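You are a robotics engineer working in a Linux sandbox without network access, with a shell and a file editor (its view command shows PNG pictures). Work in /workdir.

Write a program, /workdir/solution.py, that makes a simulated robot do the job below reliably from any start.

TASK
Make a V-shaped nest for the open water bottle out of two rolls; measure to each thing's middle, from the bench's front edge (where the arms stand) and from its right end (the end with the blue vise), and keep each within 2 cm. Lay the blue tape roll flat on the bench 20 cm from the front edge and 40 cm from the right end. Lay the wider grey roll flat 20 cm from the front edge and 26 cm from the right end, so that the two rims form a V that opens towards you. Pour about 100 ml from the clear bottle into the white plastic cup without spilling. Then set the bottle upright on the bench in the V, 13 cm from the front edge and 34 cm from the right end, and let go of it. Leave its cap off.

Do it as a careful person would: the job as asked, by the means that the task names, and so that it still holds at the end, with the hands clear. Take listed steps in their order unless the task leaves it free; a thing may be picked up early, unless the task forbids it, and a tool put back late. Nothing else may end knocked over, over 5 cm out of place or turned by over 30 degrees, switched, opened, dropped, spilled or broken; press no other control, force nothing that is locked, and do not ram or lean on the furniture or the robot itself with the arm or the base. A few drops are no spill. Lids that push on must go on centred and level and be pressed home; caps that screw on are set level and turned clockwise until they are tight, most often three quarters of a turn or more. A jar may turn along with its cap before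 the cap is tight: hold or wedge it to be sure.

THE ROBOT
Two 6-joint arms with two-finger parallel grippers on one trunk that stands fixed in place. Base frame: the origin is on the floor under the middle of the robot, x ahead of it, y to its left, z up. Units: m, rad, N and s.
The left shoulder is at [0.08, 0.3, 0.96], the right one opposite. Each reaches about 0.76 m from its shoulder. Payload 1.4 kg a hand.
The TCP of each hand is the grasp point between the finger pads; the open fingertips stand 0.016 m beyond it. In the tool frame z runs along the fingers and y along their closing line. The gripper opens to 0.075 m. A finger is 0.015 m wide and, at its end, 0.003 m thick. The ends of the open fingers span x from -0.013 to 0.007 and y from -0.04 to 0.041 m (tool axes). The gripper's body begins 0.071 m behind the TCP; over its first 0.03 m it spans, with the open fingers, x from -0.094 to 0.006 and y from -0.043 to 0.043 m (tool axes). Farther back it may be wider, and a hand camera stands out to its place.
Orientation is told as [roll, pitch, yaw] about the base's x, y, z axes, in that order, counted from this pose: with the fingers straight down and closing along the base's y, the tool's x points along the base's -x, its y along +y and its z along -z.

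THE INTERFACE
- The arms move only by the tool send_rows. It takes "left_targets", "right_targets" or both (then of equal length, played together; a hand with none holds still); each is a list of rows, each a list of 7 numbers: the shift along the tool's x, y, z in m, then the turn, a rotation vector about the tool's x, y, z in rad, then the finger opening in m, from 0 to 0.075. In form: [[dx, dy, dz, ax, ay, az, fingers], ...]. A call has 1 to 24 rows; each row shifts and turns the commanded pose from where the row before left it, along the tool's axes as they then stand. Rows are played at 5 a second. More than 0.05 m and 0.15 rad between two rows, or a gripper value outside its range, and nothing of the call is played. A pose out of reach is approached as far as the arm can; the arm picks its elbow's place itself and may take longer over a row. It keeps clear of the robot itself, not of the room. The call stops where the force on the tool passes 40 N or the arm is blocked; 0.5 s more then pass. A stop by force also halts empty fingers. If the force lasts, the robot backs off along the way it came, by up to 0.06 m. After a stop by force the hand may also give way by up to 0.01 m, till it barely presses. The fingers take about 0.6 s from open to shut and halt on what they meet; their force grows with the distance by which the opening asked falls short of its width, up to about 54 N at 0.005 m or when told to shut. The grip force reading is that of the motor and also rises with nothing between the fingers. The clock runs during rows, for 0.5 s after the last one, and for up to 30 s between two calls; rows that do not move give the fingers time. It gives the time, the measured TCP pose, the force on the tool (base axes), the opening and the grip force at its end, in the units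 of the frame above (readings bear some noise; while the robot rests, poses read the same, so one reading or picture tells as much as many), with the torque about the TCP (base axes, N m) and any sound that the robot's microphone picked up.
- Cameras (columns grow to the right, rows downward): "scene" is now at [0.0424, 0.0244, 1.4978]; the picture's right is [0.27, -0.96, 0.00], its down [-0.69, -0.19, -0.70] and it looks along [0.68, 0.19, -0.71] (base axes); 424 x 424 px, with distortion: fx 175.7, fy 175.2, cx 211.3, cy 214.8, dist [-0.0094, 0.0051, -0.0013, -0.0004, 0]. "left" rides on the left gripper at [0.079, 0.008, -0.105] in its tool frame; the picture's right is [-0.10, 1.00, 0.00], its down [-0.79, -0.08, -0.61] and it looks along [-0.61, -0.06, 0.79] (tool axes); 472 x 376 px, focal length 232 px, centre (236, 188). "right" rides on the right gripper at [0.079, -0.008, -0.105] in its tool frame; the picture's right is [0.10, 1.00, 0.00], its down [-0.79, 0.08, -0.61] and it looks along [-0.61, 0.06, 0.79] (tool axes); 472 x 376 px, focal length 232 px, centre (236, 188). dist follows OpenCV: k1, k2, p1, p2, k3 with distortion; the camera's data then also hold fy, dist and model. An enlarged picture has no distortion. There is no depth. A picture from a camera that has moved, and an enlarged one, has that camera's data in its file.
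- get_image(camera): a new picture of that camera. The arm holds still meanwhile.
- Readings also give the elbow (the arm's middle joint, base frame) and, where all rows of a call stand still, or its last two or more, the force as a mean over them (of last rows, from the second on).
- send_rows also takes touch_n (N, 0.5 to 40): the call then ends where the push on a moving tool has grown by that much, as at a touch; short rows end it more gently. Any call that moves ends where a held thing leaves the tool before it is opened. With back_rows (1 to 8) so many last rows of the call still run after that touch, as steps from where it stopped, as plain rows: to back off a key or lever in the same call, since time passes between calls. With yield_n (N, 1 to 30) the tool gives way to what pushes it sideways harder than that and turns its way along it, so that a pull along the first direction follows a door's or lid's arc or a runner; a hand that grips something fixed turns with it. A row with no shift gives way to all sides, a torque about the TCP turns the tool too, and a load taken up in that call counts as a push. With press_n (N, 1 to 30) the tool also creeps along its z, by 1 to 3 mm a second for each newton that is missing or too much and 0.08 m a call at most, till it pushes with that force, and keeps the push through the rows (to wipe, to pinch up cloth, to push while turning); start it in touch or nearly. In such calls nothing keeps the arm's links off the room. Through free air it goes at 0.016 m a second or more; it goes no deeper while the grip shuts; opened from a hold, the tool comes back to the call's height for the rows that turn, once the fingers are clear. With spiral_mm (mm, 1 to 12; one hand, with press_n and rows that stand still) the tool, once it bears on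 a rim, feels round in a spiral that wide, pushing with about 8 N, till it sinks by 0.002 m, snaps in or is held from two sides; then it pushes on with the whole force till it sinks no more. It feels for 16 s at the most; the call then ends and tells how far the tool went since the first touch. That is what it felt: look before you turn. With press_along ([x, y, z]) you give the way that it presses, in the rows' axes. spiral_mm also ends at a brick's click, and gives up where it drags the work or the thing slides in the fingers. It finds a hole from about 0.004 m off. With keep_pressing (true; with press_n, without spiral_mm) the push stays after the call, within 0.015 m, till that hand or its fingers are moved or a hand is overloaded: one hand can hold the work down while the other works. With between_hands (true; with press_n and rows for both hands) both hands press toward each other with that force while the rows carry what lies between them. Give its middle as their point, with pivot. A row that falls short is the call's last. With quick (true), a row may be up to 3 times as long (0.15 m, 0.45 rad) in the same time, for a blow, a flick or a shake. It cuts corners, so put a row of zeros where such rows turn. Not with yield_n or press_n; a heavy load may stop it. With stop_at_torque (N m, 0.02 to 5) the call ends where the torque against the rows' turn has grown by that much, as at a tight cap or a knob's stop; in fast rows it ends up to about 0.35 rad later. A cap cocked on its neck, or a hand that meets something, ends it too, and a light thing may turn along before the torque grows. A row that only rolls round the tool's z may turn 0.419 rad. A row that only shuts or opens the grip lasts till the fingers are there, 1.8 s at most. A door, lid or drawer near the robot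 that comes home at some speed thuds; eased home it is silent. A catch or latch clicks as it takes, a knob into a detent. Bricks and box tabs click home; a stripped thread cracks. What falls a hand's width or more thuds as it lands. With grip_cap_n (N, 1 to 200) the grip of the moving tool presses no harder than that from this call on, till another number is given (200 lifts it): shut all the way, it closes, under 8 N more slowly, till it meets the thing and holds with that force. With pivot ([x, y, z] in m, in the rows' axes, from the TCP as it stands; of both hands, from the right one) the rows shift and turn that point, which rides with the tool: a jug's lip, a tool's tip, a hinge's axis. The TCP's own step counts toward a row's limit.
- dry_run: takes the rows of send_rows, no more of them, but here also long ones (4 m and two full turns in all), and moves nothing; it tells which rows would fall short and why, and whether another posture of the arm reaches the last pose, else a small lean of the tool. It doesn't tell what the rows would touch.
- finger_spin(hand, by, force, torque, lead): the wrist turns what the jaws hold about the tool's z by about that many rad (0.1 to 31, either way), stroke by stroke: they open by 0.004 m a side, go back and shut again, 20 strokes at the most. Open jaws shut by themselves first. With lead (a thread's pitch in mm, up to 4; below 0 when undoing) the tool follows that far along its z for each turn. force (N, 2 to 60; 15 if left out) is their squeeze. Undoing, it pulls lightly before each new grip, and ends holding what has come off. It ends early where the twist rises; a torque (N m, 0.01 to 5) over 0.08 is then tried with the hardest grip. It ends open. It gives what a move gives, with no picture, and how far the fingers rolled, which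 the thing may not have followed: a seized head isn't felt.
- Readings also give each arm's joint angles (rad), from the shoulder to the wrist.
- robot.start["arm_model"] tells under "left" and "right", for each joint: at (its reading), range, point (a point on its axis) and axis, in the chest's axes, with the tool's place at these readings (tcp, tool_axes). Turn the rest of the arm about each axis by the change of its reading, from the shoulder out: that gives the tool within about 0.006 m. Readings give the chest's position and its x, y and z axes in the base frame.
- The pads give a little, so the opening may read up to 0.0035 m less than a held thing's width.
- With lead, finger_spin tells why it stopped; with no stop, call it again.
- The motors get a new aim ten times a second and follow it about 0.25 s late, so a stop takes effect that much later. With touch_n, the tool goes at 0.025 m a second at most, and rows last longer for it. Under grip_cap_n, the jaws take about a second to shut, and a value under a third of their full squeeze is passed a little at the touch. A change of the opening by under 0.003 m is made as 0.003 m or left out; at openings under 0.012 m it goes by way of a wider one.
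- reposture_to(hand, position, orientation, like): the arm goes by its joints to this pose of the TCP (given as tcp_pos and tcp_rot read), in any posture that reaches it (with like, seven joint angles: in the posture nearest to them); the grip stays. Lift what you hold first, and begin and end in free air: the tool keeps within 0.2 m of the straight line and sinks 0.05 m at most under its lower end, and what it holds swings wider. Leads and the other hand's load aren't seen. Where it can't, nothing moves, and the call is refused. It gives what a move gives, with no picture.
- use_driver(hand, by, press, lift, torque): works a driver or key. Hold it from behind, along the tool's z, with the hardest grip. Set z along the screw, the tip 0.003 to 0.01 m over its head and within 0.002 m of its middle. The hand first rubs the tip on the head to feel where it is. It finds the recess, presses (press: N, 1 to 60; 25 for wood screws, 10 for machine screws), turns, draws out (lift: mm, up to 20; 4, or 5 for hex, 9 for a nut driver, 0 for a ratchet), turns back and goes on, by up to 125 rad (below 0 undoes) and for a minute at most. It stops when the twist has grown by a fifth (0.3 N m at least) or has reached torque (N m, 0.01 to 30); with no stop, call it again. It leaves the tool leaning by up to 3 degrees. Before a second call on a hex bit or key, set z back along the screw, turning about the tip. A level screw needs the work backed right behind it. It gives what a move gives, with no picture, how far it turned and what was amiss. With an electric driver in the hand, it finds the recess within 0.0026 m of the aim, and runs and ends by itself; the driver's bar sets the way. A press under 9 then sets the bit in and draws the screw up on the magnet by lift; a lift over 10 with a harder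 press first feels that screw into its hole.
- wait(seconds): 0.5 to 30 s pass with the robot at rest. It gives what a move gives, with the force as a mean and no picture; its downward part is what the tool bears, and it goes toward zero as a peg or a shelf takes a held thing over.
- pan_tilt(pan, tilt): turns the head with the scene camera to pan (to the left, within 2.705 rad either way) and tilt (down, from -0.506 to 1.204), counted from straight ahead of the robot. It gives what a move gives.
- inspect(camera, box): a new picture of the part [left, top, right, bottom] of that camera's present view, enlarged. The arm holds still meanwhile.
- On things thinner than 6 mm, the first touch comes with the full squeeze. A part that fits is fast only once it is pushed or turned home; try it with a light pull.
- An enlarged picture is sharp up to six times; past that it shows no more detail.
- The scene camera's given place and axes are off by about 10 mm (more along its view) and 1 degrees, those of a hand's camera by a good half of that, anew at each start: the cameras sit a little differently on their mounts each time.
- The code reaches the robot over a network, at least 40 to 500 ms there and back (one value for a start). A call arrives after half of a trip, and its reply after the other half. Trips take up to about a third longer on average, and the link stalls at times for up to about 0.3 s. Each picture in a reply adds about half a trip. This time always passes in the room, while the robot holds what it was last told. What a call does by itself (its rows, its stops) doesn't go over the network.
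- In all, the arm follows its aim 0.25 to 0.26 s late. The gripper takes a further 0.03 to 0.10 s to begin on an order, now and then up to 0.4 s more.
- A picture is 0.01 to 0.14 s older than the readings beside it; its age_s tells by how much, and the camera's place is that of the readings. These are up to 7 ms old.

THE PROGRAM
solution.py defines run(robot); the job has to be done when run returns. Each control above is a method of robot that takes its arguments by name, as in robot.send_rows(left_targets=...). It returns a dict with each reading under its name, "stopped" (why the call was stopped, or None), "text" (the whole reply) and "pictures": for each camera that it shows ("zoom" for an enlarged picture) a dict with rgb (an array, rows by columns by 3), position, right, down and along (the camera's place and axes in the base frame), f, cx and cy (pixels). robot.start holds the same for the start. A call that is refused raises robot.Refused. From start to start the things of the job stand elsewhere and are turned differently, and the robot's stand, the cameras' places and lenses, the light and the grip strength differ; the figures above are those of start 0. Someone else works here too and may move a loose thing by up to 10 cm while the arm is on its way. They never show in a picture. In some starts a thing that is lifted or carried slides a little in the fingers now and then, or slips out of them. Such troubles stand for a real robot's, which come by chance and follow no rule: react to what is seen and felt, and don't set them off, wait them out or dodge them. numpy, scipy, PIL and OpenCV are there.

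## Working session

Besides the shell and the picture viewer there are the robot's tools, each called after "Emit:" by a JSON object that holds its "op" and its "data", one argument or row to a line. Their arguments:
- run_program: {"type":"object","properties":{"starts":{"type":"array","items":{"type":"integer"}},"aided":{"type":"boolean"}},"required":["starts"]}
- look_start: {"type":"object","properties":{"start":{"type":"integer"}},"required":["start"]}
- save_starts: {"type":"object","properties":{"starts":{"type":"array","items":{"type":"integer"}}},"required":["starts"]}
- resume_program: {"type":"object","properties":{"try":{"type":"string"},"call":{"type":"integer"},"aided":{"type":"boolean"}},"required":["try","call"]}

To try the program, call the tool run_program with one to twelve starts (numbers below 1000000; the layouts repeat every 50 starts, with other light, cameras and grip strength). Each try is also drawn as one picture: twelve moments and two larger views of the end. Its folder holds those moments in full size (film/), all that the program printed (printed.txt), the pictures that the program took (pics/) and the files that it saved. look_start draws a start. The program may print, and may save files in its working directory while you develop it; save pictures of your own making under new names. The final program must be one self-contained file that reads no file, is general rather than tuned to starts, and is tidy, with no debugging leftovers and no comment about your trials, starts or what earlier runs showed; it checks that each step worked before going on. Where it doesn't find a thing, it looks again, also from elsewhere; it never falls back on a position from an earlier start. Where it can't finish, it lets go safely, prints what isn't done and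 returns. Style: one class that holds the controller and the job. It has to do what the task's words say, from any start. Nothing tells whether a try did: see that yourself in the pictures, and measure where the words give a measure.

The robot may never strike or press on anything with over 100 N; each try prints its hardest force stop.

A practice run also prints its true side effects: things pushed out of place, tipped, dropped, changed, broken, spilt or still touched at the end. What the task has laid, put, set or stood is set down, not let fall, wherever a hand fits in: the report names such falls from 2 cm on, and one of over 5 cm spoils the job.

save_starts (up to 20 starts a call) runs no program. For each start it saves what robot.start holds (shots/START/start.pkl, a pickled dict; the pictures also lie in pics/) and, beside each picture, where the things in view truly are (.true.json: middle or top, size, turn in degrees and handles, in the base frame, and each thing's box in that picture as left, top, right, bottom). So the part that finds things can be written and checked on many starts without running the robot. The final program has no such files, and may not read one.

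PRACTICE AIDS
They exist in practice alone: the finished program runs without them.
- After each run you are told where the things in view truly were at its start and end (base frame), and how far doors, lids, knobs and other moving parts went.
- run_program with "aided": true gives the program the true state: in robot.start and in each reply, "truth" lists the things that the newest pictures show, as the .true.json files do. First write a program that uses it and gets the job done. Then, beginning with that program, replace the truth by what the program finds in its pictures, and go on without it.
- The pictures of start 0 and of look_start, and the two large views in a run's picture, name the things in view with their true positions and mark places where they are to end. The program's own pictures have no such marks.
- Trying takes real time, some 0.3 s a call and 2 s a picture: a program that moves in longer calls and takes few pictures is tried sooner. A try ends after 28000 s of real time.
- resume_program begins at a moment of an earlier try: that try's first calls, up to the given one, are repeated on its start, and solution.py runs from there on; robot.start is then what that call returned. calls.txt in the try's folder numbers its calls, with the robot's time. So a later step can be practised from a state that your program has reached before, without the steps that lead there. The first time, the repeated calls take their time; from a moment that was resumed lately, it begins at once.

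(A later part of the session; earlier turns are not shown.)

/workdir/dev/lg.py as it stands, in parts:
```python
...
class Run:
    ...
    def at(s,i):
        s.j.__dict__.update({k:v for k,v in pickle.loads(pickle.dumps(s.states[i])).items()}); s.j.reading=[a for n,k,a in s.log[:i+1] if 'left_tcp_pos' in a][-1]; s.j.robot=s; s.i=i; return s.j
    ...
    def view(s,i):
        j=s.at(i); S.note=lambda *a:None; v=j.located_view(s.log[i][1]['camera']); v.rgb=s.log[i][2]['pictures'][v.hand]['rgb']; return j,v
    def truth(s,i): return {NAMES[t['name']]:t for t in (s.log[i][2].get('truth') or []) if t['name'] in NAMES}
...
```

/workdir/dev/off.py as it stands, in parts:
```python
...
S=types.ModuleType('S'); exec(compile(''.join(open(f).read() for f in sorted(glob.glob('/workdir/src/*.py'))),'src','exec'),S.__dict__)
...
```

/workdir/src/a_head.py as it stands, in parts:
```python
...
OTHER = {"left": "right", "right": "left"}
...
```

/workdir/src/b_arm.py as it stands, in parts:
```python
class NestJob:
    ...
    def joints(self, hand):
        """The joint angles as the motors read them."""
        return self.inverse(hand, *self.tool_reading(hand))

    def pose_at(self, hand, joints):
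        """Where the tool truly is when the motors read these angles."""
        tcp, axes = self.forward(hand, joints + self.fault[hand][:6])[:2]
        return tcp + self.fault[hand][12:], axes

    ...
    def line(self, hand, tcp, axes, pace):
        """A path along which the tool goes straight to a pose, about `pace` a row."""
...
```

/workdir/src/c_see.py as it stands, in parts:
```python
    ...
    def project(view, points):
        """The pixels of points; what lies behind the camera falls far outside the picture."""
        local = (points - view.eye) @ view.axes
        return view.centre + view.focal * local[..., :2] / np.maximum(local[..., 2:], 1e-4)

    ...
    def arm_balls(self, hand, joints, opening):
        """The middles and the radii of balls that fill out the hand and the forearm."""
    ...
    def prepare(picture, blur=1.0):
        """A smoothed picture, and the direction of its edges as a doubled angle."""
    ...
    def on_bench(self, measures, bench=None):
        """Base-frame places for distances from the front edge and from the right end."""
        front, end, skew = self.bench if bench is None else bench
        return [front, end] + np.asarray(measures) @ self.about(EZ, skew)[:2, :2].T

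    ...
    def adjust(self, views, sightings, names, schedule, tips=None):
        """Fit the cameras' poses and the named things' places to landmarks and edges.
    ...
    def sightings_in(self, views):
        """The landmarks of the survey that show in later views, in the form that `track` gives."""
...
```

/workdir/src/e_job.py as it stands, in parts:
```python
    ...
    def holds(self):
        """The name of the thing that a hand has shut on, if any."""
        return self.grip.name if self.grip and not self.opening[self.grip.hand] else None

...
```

View /tmp/a.png

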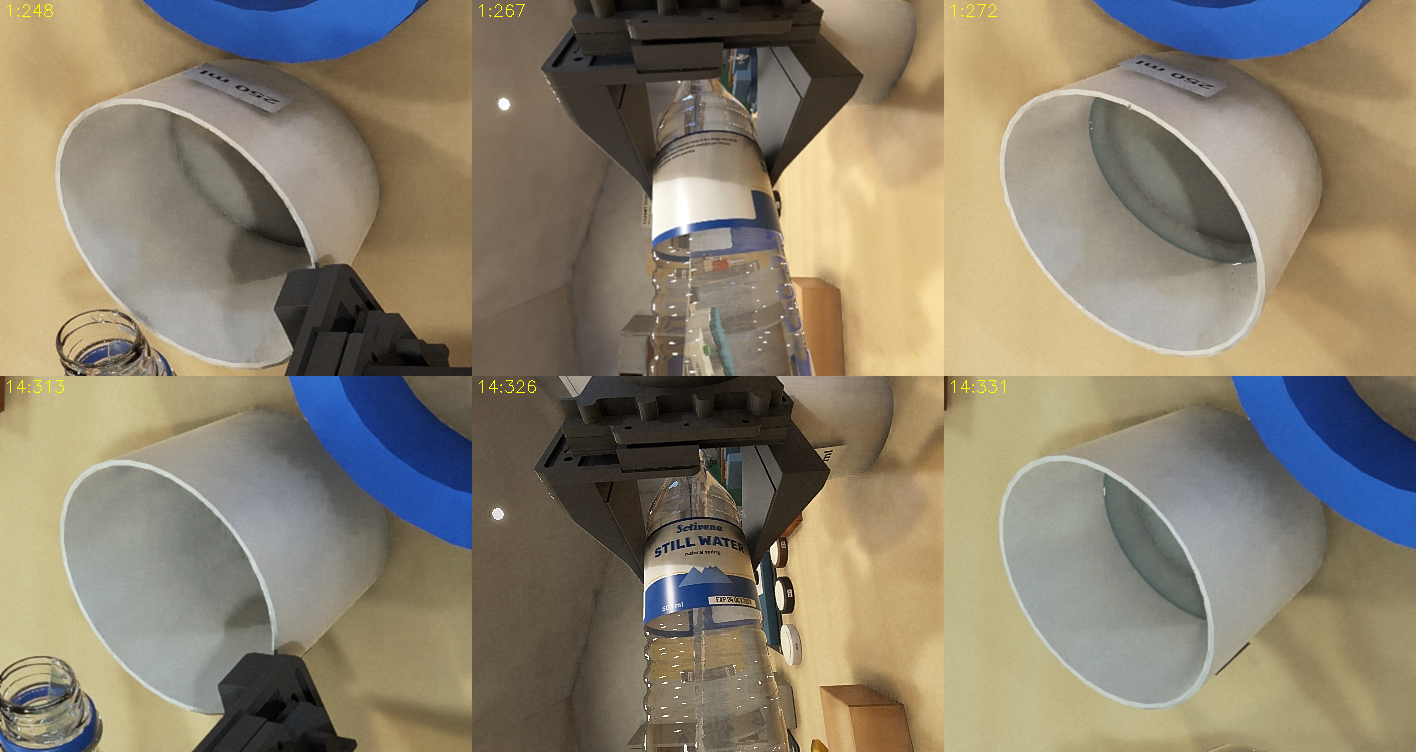

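```bash
cd /workdir; cat > dev/t25.py <<'E'
from lg import *
ims=[]
for a,i0,i in (('012:1',213,245),('012:14',272,307),('012:1',306,306),('012:1',167,167)):
    R=Run(a)
    while R.log[i0][0]!='get_image': i0-=1;i-=1
    j,v=R.view(i0); corner=truth(int(a.split(':')[1]))['corner']; held=j.holds()
    for n,t in R.truth(i0).items():
        if n!='cup': j.place[n]=j.on_bench(np.array(t['centre'][:2])-corner+[.004,0])
    j.adjust([v],j.sightings_in([v]),{n:.0003 for n in j.place if n!=held},[(.7,r) for r in (6,4,3,2,1.5)])
    k=1 if i!=i0 else 2.2
    if i!=i0: c=j.prepare(R.log[i][2]['pictures']['zoom']); c.eye,c.axes=v.eye,v.axes; im=R.log[i][2]['pictures']['zoom']['rgb'].copy(); k=1.5
    else: c=v; im=v.rgb
    im=cv2.resize(im,None,fx=k,fy=k,interpolation=cv2.INTER_CUBIC); im=np.clip((im/255.)**.6*255,0,255).astype(np.uint8)
    j=R.at(i); h=j.grip.hand; w=j.reading[h+'_gripper_width']; m,r=j.arm_balls(h,j.joints(h),w)
    for n,(p,d,rr) in enumerate(zip(j.project(c,m)*k,(m-c.eye)@c.axes[:,2],r)):
        if d>.03 and n<35: cv2.circle(im,tuple(map(int,p)),int(c.focal*k*rr/d),(255,255,0) if n<24 else (0,255,255),1)
    t,A=j.pose_at(h,j.joints(h))
    P=np.array([[x,y,z] for x in(-.094,.006) for y in(-.043,.043) for z in(-.071,-.101)]); u=j.project(c,t+P@A.T)*k
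    for p in range(8):
        for q in range(p):
            if (P[p]!=P[q]).sum()==1: cv2.line(im,tuple(map(int,u[p])),tuple(map(int,u[q])),(255,0,0),1)
    if i==i0:
        c0=np.clip(u.mean(0).astype(int),[354,282],[im.shape[1]-354,im.shape[0]-282]); im=im[c0[1]-282:c0[1]+282,c0[0]-354:c0[0]+354]
    ims.append(im[::-1,::-1])
cv2.imwrite('/tmp/a.png',np.vstack([np.hstack(ims[:2]),np.hstack(ims[2:])])[...,::-1])
E
python dev/t25.py
```

```text
(no output)
```

View /tmp/a.png

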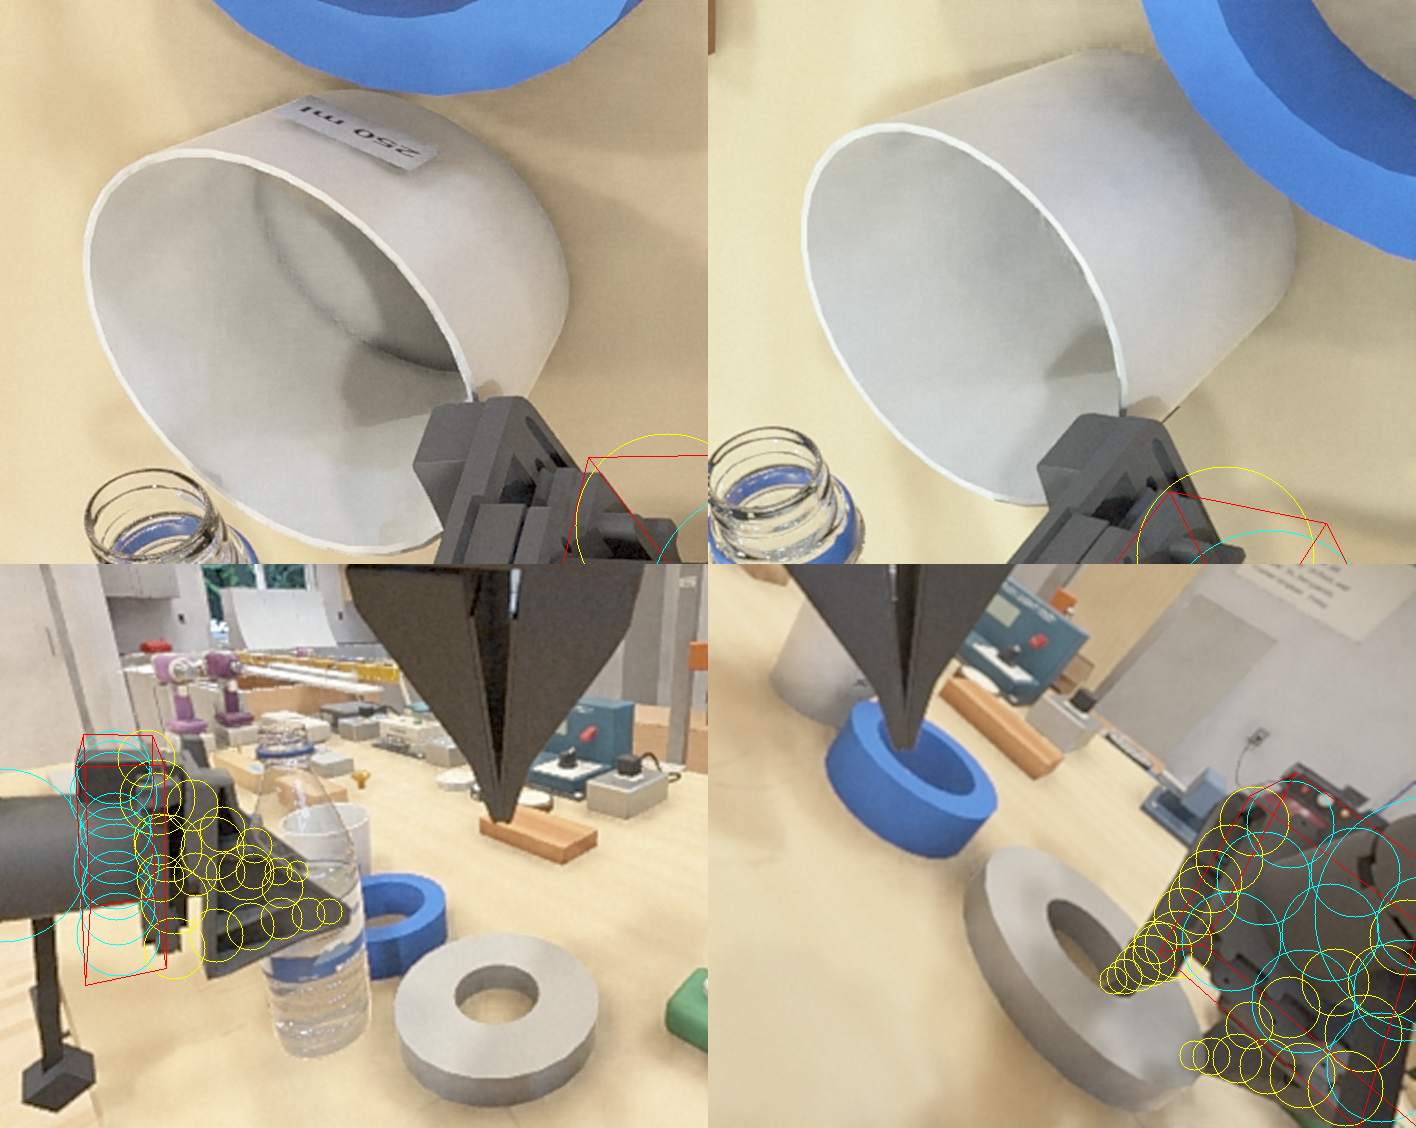

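```bash
cd /workdir; cat > dev/t26.py <<'E'
from lg import *
# rectified views of the working hand on tool-frame planes; the tool's true pose comes from the true bottle
ims=[]
def rect(a,i,plane,val,shift=(0,0,0)):
    R=Run(a)
    while R.log[i][0]!='get_image': i-=1
    j,v=R.view(i); corner=truth(int(a.split(':')[1]))['corner']; held=j.holds()
    for n,t in R.truth(i).items(): j.place[n]=j.on_bench(np.array(t['centre'][:2])-corner+[.004,0])
    j.adjust([v],j.sightings_in([v]),{n:.0003 for n in j.place if n!=held},[(.7,r) for r in (6,4,3,2,1.5)])
    h=S.OTHER[v.hand]; t,A=j.pose_at(h,j.joints(h)); t=t+A@shift; print(a,i,'eye in tool',(v.eye-t)@A,j.reading[h+'_gripper_width'])
    zz,oo=np.meshgrid(np.arange(-.15,.04,.0003),np.arange(-.125,.105,.0003))
    P=np.stack([oo,0*oo+val,zz] if plane=='y' else [0*oo+val,oo,zz],-1)
    im=cv2.remap(v.rgb,np.float32(j.project(v,t+P@A.T)),None,cv2.INTER_CUBIC); im=np.clip((im/255.)**.55*255,0,255).astype(np.uint8)
    for z in np.arange(-.14,.04,.02):
        c=int((z+.15)/.0003); im[::3,c]=(255,0,0) if abs(z)<1e-6 else (255,255,0); cv2.putText(im,'%d'%round(z*1e3),(c+2,12),0,.4,(255,255,0))
    for o in np.arange(-.12,.105,.02):
        c=int((o+.125)/.0003); im[c,::3]=(255,0,0) if abs(o)<1e-6 else (255,255,0); cv2.putText(im,'%d'%round(o*1e3),(2,c-2),0,.4,(255,255,0))
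    ims.append(im)
rect('012:1',306,'y',-.04); rect('012:14',362,'y',-.04)
cv2.imwrite('/tmp/a.png',np.hstack(ims)[...,::-1])
E
python dev/t26.py
```

```text
012:1 303 eye in tool [-0.15  -0.314 -0.088] 0.0629
012:14 362 eye in tool [-0.254 -0.272  0.051] 0.0633
```

View /tmp/a.png

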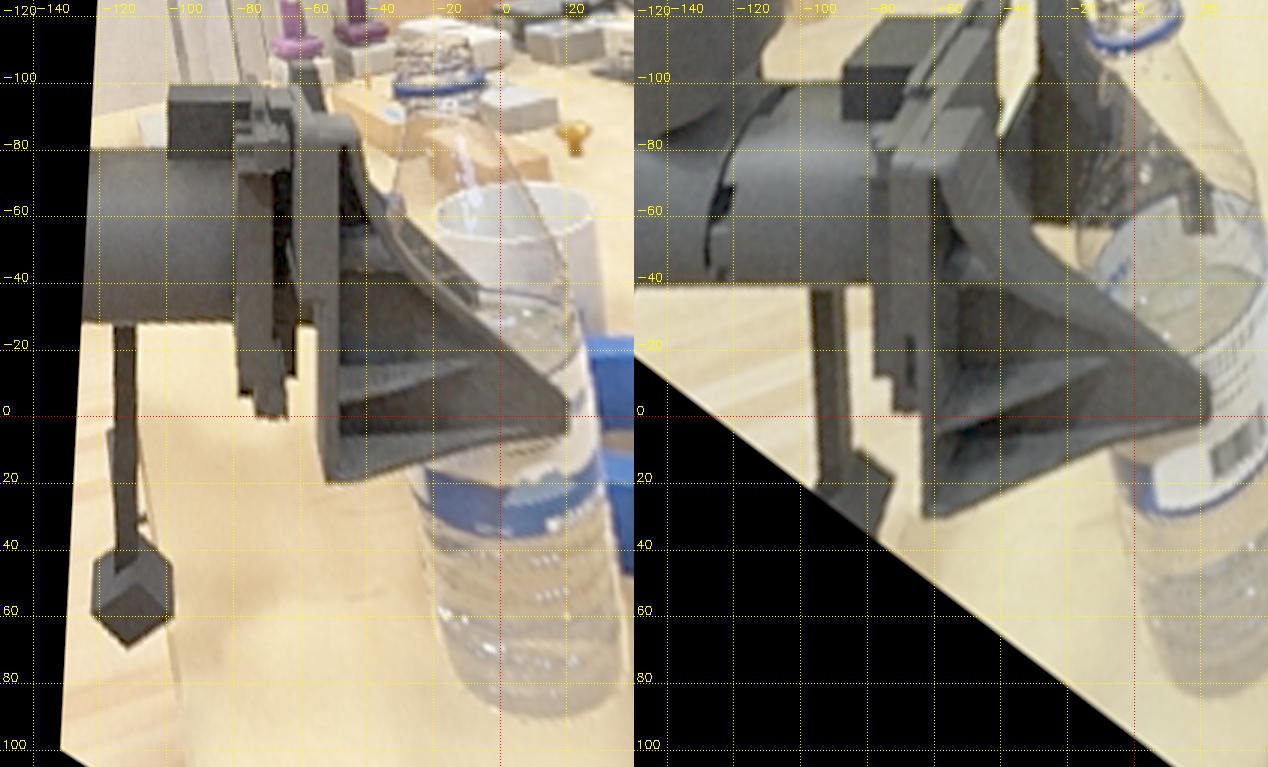

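```bash
cd /workdir && wc -l src/*.py && cat src/a_head.py src/b_arm.py
```

```text
  112 src/a_head.py
  202 src/b_arm.py
  409 src/c_see.py
  290 src/d_plan.py
  276 src/e_job.py
   97 src/f_pour.py
 1386 total
"""Lay two rolls as a V, pour 100 ml from the bottle into the cup, stand the bottle in the V.

The hand cameras survey the bench first; that also tells how far each arm truly lies from its
readings. Then one hand works while the camera of the other watches and measures.
Lengths are in metres and angles in radians, in the base frame.
"""
from functools import partial
from itertools import combinations, product
from types import SimpleNamespace

import cv2
import numpy as np
from scipy import ndimage, sparse
from scipy.optimize import minimize
from scipy.sparse import csgraph
from scipy.sparse.linalg import splu
from scipy.spatial import cKDTree
from scipy.spatial.transform import Rotation

# The job. Places are (from the bench's front edge, from its right end).
GOALS = {"tape": (0.20, 0.40), "grey": (0.20, 0.26), "bottle": (0.13, 0.34)}
TOLERANCE = 0.02
CUP_LEEWAY = 0.05
POUR_ML = 100.0

# The bench and the things on it.
BENCH_Z = 0.86
LIPPING = 0.004  # the strip on the top's front edge, which the measures leave out
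MAP_SHAPE, MAP_STEP = (125, 250), 0.004
CLUTTER_HEIGHT = 0.045
THINGS = ("tape", "grey", "cup", "bottle")
RADIUS = {"tape": 0.056, "grey": 0.070, "cup": 0.041, "bottle": 0.032}
HEIGHT = {"tape": 0.036, "grey": 0.022, "cup": 0.085, "bottle": 0.213}
HOLE = {"tape": 0.038, "grey": 0.028}
# Circles that show as edges: radius, height, and whether the far half shows too from above.
CIRCLES = {
    "tape": [(0.056, 0.036, True), (0.038, 0.036, True), (0.056, 0.0, False)],
    "grey": [(0.070, 0.022, True), (0.028, 0.022, True), (0.070, 0.0, False)],
    "cup": [(0.0408, 0.085, True), (0.0365, 0.0, False)],
    "bottle": [(0.0322, 0.0595, False), (0.0322, 0.1095, False), (0.030, 0.0005, False),
               (0.016, 0.197, False)],
}
# Flanks that show as edges: radius and height at their lower and at their upper end.
FLANKS = {
    "tape": [(0.056, 0.0, 0.056, 0.036)],
    "grey": [(0.070, 0.0, 0.070, 0.022)],
    "cup": [(0.0365, 0.0, 0.0412, 0.085)],
    "bottle": [(0.032, 0.01, 0.032, 0.06), (0.032, 0.06, 0.032, 0.11), (0.032, 0.11, 0.032, 0.14)],
}

# How each thing is held. Rolls and cup are pinched by the wall, at a radius, no deeper than a depth
# and along no more than a chord. Then the jaws' opening before and their width and force on it, its
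# weight, the tool's pitches in degrees (best first), and the way in as steps (back, up).
FROM_ABOVE = ((0.04, 0.065), (0.0, 0.055), (0.0, 0.033), (0.0, 0.0))
FROM_BEHIND = ((0.085, 0.025), (0.06, 0.0), (0.035, 0.0), (0.0, 0.0))
HOLDS = {
    "tape": SimpleNamespace(wall=0.047, depth=0.027, chord=0.04, opening=0.05, width=0.021, force=40,
                            weight=1.0, pitches=(42, 35, 48, 28, 54, 60), way=FROM_ABOVE),
    "grey": SimpleNamespace(wall=0.049, depth=0.019, chord=0.036, opening=0.07, width=0.040, force=50,
                            weight=1.5, pitches=(32, 40, 25, 47, 54), way=FROM_ABOVE),
    "cup": SimpleNamespace(wall=0.039, depth=0.025, chord=0.04, opening=0.04, width=0.0055, force=20,
                           weight=0.2, pitches=(45, 52, 36, 58, 64), way=FROM_ABOVE),
    "bottle": SimpleNamespace(wall=0.0, opening=0.075, width=0.062, force=40,
                              weight=4.0, pitches=(80, 73, 66, 58, 50), way=FROM_BEHIND),
}
CUP_FLOOR, CUP_INSIDE, CUP_FLARE = 0.003, 0.035, 0.055
LIFT = 0.012
POUR_HEIGHT = 0.122
BOTTLE_BALLS = np.array([[0.02, 0.035], [0.05, 0.034], [0.08, 0.034], [0.11, 0.034], [0.138, 0.032],
                         [0.162, 0.023], [0.182, 0.016], [0.199, 0.018]])
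ROOM = 0.008

# The arms. Joints: swing, shoulder, elbow, wrist pitch, wrist yaw, roll.
HANDS = ("left", "right")
OTHER = {"left": "right", "right": "left"}
SIDE = {"left": 1.0, "right": -1.0}
BASE = {hand: np.array([0.06, 0.3 * SIDE[hand], 0.96]) for hand in HANDS}
JOINT_MIN = np.array([-1.4, -1.5, 0.3, -1.53, -1.53, -2.05])
JOINT_MAX = np.array([1.4, 2.05, 3.05, 1.53, 1.53, 2.05])
STIFFNESS = np.array([80.0, 80.0, 80.0, 10.0, 10.0, 10.0])
FRICTION = np.radians([0.2, 0.5, 0.55, 0.5, 0.2, 0.25])
OPEN = 0.075
EX, EY, EZ = np.eye(3)
FINGERS_AHEAD = np.array([[0.0, 0.0, 1.0], [0.0, 1.0, 0.0], [-1.0, 0.0, 0.0]])
# Balls that fill out the hand, in tool axes: x, y, z, radius. A finger's y counts from its pad.
FINGER_BALLS = np.array([
    [-0.003, 0.002, 0.009, 0.008], [-0.004, 0.003, -0.003, 0.010], [-0.006, 0.005, -0.018, 0.012],
    [-0.024, 0.004, -0.018, 0.012], [-0.006, 0.008, -0.034, 0.013], [-0.036, 0.006, -0.036, 0.015],
    [-0.006, 0.011, -0.050, 0.014], [-0.052, 0.009, -0.052, 0.016], [-0.005, 0.014, -0.068, 0.015],
    [-0.030, 0.014, -0.068, 0.016], [-0.056, 0.014, -0.070, 0.016], [-0.080, 0.014, -0.074, 0.017]])
PALM_BALLS = np.array(
    [[x, y, -0.089, 0.02] for x in (-0.01, -0.044, -0.078) for y in (-0.03, 0.0, 0.03)]
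    + [[-0.044, 0.0, z, 0.04] for z in (-0.13, -0.165, -0.2)])
CAMERA_BALLS = np.array([[0.04, 0.0, -0.11, 0.012], [0.082, 0.0, -0.11, 0.022]])

# An arm's faults, and how large they may be: joint offsets, its camera's shift and turn, its shift.
FAULT_SPREAD = np.array([0.01] * 3 + [0.04] * 3 + [0.007] * 3 + [0.01] * 3 + [0.012, 0.005, 0.005])
PLAY_SPREAD = 0.005
ANCHOR = np.array([-0.4, 0.0, 1.2])

# Postures of the right arm, mirrored for the left, that look at the bench from above it.
SURVEY = np.array([
    [0.10, -0.26, 1.48, 1.34, 0.48, 0.16],
    [0.60, -0.33, 1.29, 1.42, 0.00, 0.23],
    [0.42, -0.22, 1.06, 1.39, -0.41, -0.83],
    [0.85, -0.24, 1.35, 1.38, -0.70, -1.77],
    [0.10, 0.45, 0.95, 0.55, 0.00, -0.60],
    [0.03, 0.10, 0.88, 1.42, 1.02, 1.08],
    [0.10, -0.15, 0.65, 1.42, 0.65, 1.88],
])


class NestJob:
    """The controller and the job."""

    def __init__(self, robot):
        self.robot = robot
        self.reading = robot.start
        self.random = np.random.default_rng(0)
        self.opening = dict.fromkeys(HANDS, OPEN)
        self.load = dict.fromkeys(HANDS, 0.0)
        self.aim, self.command, self.slack, self.trim, self.mount = {}, {}, {}, {}, {}
        for hand in HANDS:
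            self.take_over(hand)
            tcp, axes = self.tool_reading(hand)
            picture = robot.start["pictures"][hand]
            lens = np.array([picture["right"], picture["down"], picture["along"]]).T
            self.mount[hand] = (axes.T @ (picture["position"] - tcp),
                                Rotation.from_matrix(axes.T @ lens).as_matrix())
        self.fault = {hand: np.zeros(15) for hand in HANDS}
        self.bench = np.zeros(3)
        self.place, self.final = {}, {}
        self.cup_home, self.cup_leeway = None, CUP_LEEWAY
        self.held = None
        self.poured = 0.0

    # ------------------------------------------------------------------ kinematics

    @staticmethod
    def turn(vector):
        """Rotation matrices of rotation vectors."""
        vector = np.asarray(vector, float)
        angle = np.linalg.norm(vector, axis=-1)[..., None, None]
        skew = np.cross(np.eye(3), vector[..., None, :])
        return (np.eye(3) + np.sinc(angle / np.pi) * skew
                + 0.5 * np.sinc(angle / (2 * np.pi)) ** 2 * (skew @ skew))

    def about(self, axis, angle):
        return self.turn(np.multiply.outer(angle, axis))

    def attitude(self, heading, pitch):
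        """Tool axes with level jaws; at pitch 0 the fingers point straight down."""
        return self.about(EZ, heading) @ self.about(EY, np.pi / 2 - pitch) @ FINGERS_AHEAD

    def forward(self, hand, joints):
        """The TCP, the tool's axes, the elbow and the wrist at these joint angles."""
        swing, shoulder, bend, pitch, yaw, roll = np.moveaxis(joints, -1, 0)
        axes = self.about(EZ, swing)
        point = BASE[hand] + axes @ [0.02, 0, 0]
        axes = axes @ self.about(EY, shoulder)
        elbow = point + axes @ [0, 0, 0.264]
        axes = axes @ self.about(EY, bend - np.pi / 2)
        wrist = elbow + axes @ [0.245, 0, 0.06]
        axes = axes @ self.about(EY, pitch)
        point = wrist + axes @ [0.074, 0, 0]
        axes = axes @ self.about(EZ, yaw) @ self.about(EX, roll)
        return point + axes @ [0.1663, 0, -0.044], axes @ FINGERS_AHEAD, elbow, wrist

    def inverse(self, hand, tcp, axes):
        """Joint angles for a tool pose; out of reach, the elbow comes out straight or folded."""
        x, y, z = np.moveaxis(tcp - axes @ [0.044, 0, 0.1663] - BASE[hand], -1, 0)
        swing = np.arctan2(y, x)
        rest = self.about(EZ, -swing) @ axes @ FINGERS_AHEAD.T
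        yaw = np.arcsin(np.clip(rest[..., 1, 0], -1, 1))
        slope = np.arctan2(-rest[..., 2, 0], rest[..., 0, 0])
        rest = self.about(EZ, -yaw) @ self.about(EY, -slope) @ rest
        roll = np.arctan2(rest[..., 2, 1], rest[..., 1, 1])
        out = np.hypot(x, y) - 0.02 - 0.074 * np.cos(slope)
        rise = z + 0.074 * np.sin(slope)
        upper, lower = 0.264, np.hypot(0.245, 0.06)
        knee = np.arccos(np.clip((out ** 2 + rise ** 2 - upper ** 2 - lower ** 2)
                                 / (2 * upper * lower), -1, 1))
        shoulder = (np.arctan2(out, rise)
                    - np.arctan2(lower * np.sin(knee), upper + lower * np.cos(knee)))
        bend = knee + np.arctan2(0.06, 0.245)
        return np.stack([swing, shoulder, bend, slope - shoulder - bend + np.pi / 2, yaw, roll], -1)

    def tool_reading(self, hand):
        turned = Rotation.from_euler("xyz", self.reading[hand + "_tcp_rot"]).as_matrix()
        return np.array(self.reading[hand + "_tcp_pos"]), turned @ np.diag([-1.0, 1.0, -1.0])

    def joints(self, hand):
        """The joint angles as the motors read them."""
        return self.inverse(hand, *self.tool_reading(hand))

    def pose_at(self, hand, joints):
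        """Where the tool truly is when the motors read these angles."""
        tcp, axes = self.forward(hand, joints + self.fault[hand][:6])[:2]
        return tcp + self.fault[hand][12:], axes

    def joints_for(self, hand, tcp, axes):
        """What the motors must read for the tool to be truly at this pose."""
        return self.inverse(hand, tcp - self.fault[hand][12:], axes) - self.fault[hand][:6]

    def sag(self, hand, joints):
        """How far each joint gives for a newton of weight in the hand."""
        probes = joints[..., None, :] + 1e-5 * np.eye(7, 6, -1)
        height = self.forward(hand, probes)[0][..., 2]
        return (height[..., 1:] - height[..., :1]) / 1e-5 / STIFFNESS

    # ------------------------------------------------------------------ motion

    def take_over(self, hand):
        """Go on from where the arm is, as the robot does after a stop."""
        self.aim[hand] = self.command[hand] = self.joints(hand)
        self.slack[hand], self.trim[hand] = np.zeros(6), np.zeros(6)

    def rows_along(self, hand, path, load):
        """Rows that lead the soft joints along a path, allowing for friction and for the load."""
        commands = [self.command[hand]]
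        loads = np.linspace(self.load[hand], load, len(path) + 1)[1:]
        for aim, lift in zip(path, loads[:, None] * self.sag(hand, path)):
            step = aim - self.aim[hand]
            self.slack[hand] = np.clip(self.slack[hand] + step / 0.003, -1, 1)
            if not load:
                self.trim[hand] = self.trim[hand] * np.exp(-np.abs(step).max() / 0.2)
            self.aim[hand] = aim
            lead = FRICTION * self.slack[hand] + self.trim[hand] + lift
            commands.append(np.clip(aim + lead, JOINT_MIN, JOINT_MAX))
        self.command[hand], self.load[hand] = commands[-1], load
        while True:
            tcp, axes = self.forward(hand, np.array(commands))[:2]
            shifts = np.einsum("nji,nj->ni", axes[:-1], np.diff(tcp, axis=0))
            turns = Rotation.from_matrix(axes[:-1].transpose(0, 2, 1) @ axes[1:]).as_rotvec()
            size = np.maximum(np.linalg.norm(shifts, axis=1) / 0.048,
                              np.linalg.norm(turns, axis=1) / 0.145)
            if size.max() < 1:
                return np.hstack([shifts, turns]).tolist()
            at = size.argmax()
            commands.insert(at + 1, (commands[at] + commands[at + 1]) / 2)

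    def play(self, paths, load=None, rest=1, **options):
        """Lead each hand along its joint path; `load` is the weight it carries by the end."""
        rows = {hand: self.rows_along(hand, np.atleast_2d(path),
                                      self.load[hand] if load is None else load)
                for hand, path in paths.items()}
        count = max(map(len, rows.values())) + rest
        for hand, steps in rows.items():
            steps += [[0.0] * 6] * (count - len(steps))
            rows[hand] = [step + [float(self.opening[hand])] for step in steps]
        for first in range(0, count, 24):
            self.reading = self.robot.send_rows(
                **{hand + "_targets": rows[hand][first:first + 24] for hand in rows}, **options)
            if self.reading["stopped"]:
                for hand in rows:
                    self.take_over(hand)
                    self.load[hand] = 0.0
                raise RuntimeError("the move was stopped: %s" % self.reading["stopped"])

    def swing(self, hand, goal, pace=0.03):
        """A path straight in the joints, with the tool going about `pace` a row."""
        start = self.aim[hand]
        tcp, axes = self.forward(hand, np.linspace(start, goal, 9))[:2]
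        travel = np.linalg.norm(np.diff(tcp, axis=0), axis=1).sum()
        turned = Rotation.from_matrix(axes[:-1].transpose(0, 2, 1) @ axes[1:]).magnitude().sum()
        count = int(max(travel, turned / 3.5, np.abs(goal - start).max() / 3.5) / pace) + 1
        return np.linspace(start, goal, count + 1)[1:]

    def line(self, hand, tcp, axes, pace):
        """A path along which the tool goes straight to a pose, about `pace` a row."""
        start, facing = self.pose_at(hand, self.aim[hand])
        twist = Rotation.from_matrix(axes @ facing.T).as_rotvec()
        count = int(max(np.linalg.norm(tcp - start), np.linalg.norm(twist) / 4) / pace) + 1
        share = np.linspace(0, 1, count + 1)[1:, None]
        return self.joints_for(hand, start + share * (tcp - start),
                               self.turn(share * twist) @ facing)

    def correct(self, hand):
        """Add most of what the joints lack to their next commands."""
        lack = self.aim[hand] - self.joints(hand)
        self.trim[hand] = np.clip(self.trim[hand] + 0.8 * lack, -0.05, 0.05)

    def lag(self, hand):
        """How far the tool is from where it was sent."""
        return self.pose_at(hand, self.joints(hand))[0] - self.pose_at(hand, self.aim[hand])[0]

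    def settle(self, hand, within):
        """Nudge the arm in free air until the tool is where it should be."""
        for _ in range(5):
            if (np.linalg.norm(self.lag(hand)) < within
                    and np.abs(self.aim[hand] - self.joints(hand)).max() < 8 * within):
                return
            self.correct(hand)
            self.play({hand: self.aim[hand]})

    def creep(self, hand, path, stride=4):
        """Follow a path closely, correcting the joints every few rows."""
        for first in range(0, len(path), stride):
            if first:
                self.correct(hand)
            self.play({hand: path[first:first + stride]})

    def travel(self, hand, goal):
        """Take an empty hand to a posture through free air."""
        if np.abs(goal - self.aim[hand]).max() > 1e-6:
            self.play({hand: self.swing(hand, self.route(hand, goal))}, rest=0)
            self.play({hand: self.swing(hand, goal)}, rest=2)
            if np.abs(self.joints(hand) - goal).max() > 0.12:
                self.take_over(hand)
                raise RuntimeError("the %s arm fell short of its aim" % hand)

    def set_jaws(self, hand, opening, **options):
        self.opening[hand] = opening
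        self.play({hand: self.aim[hand]}, rest=5, **options)
```

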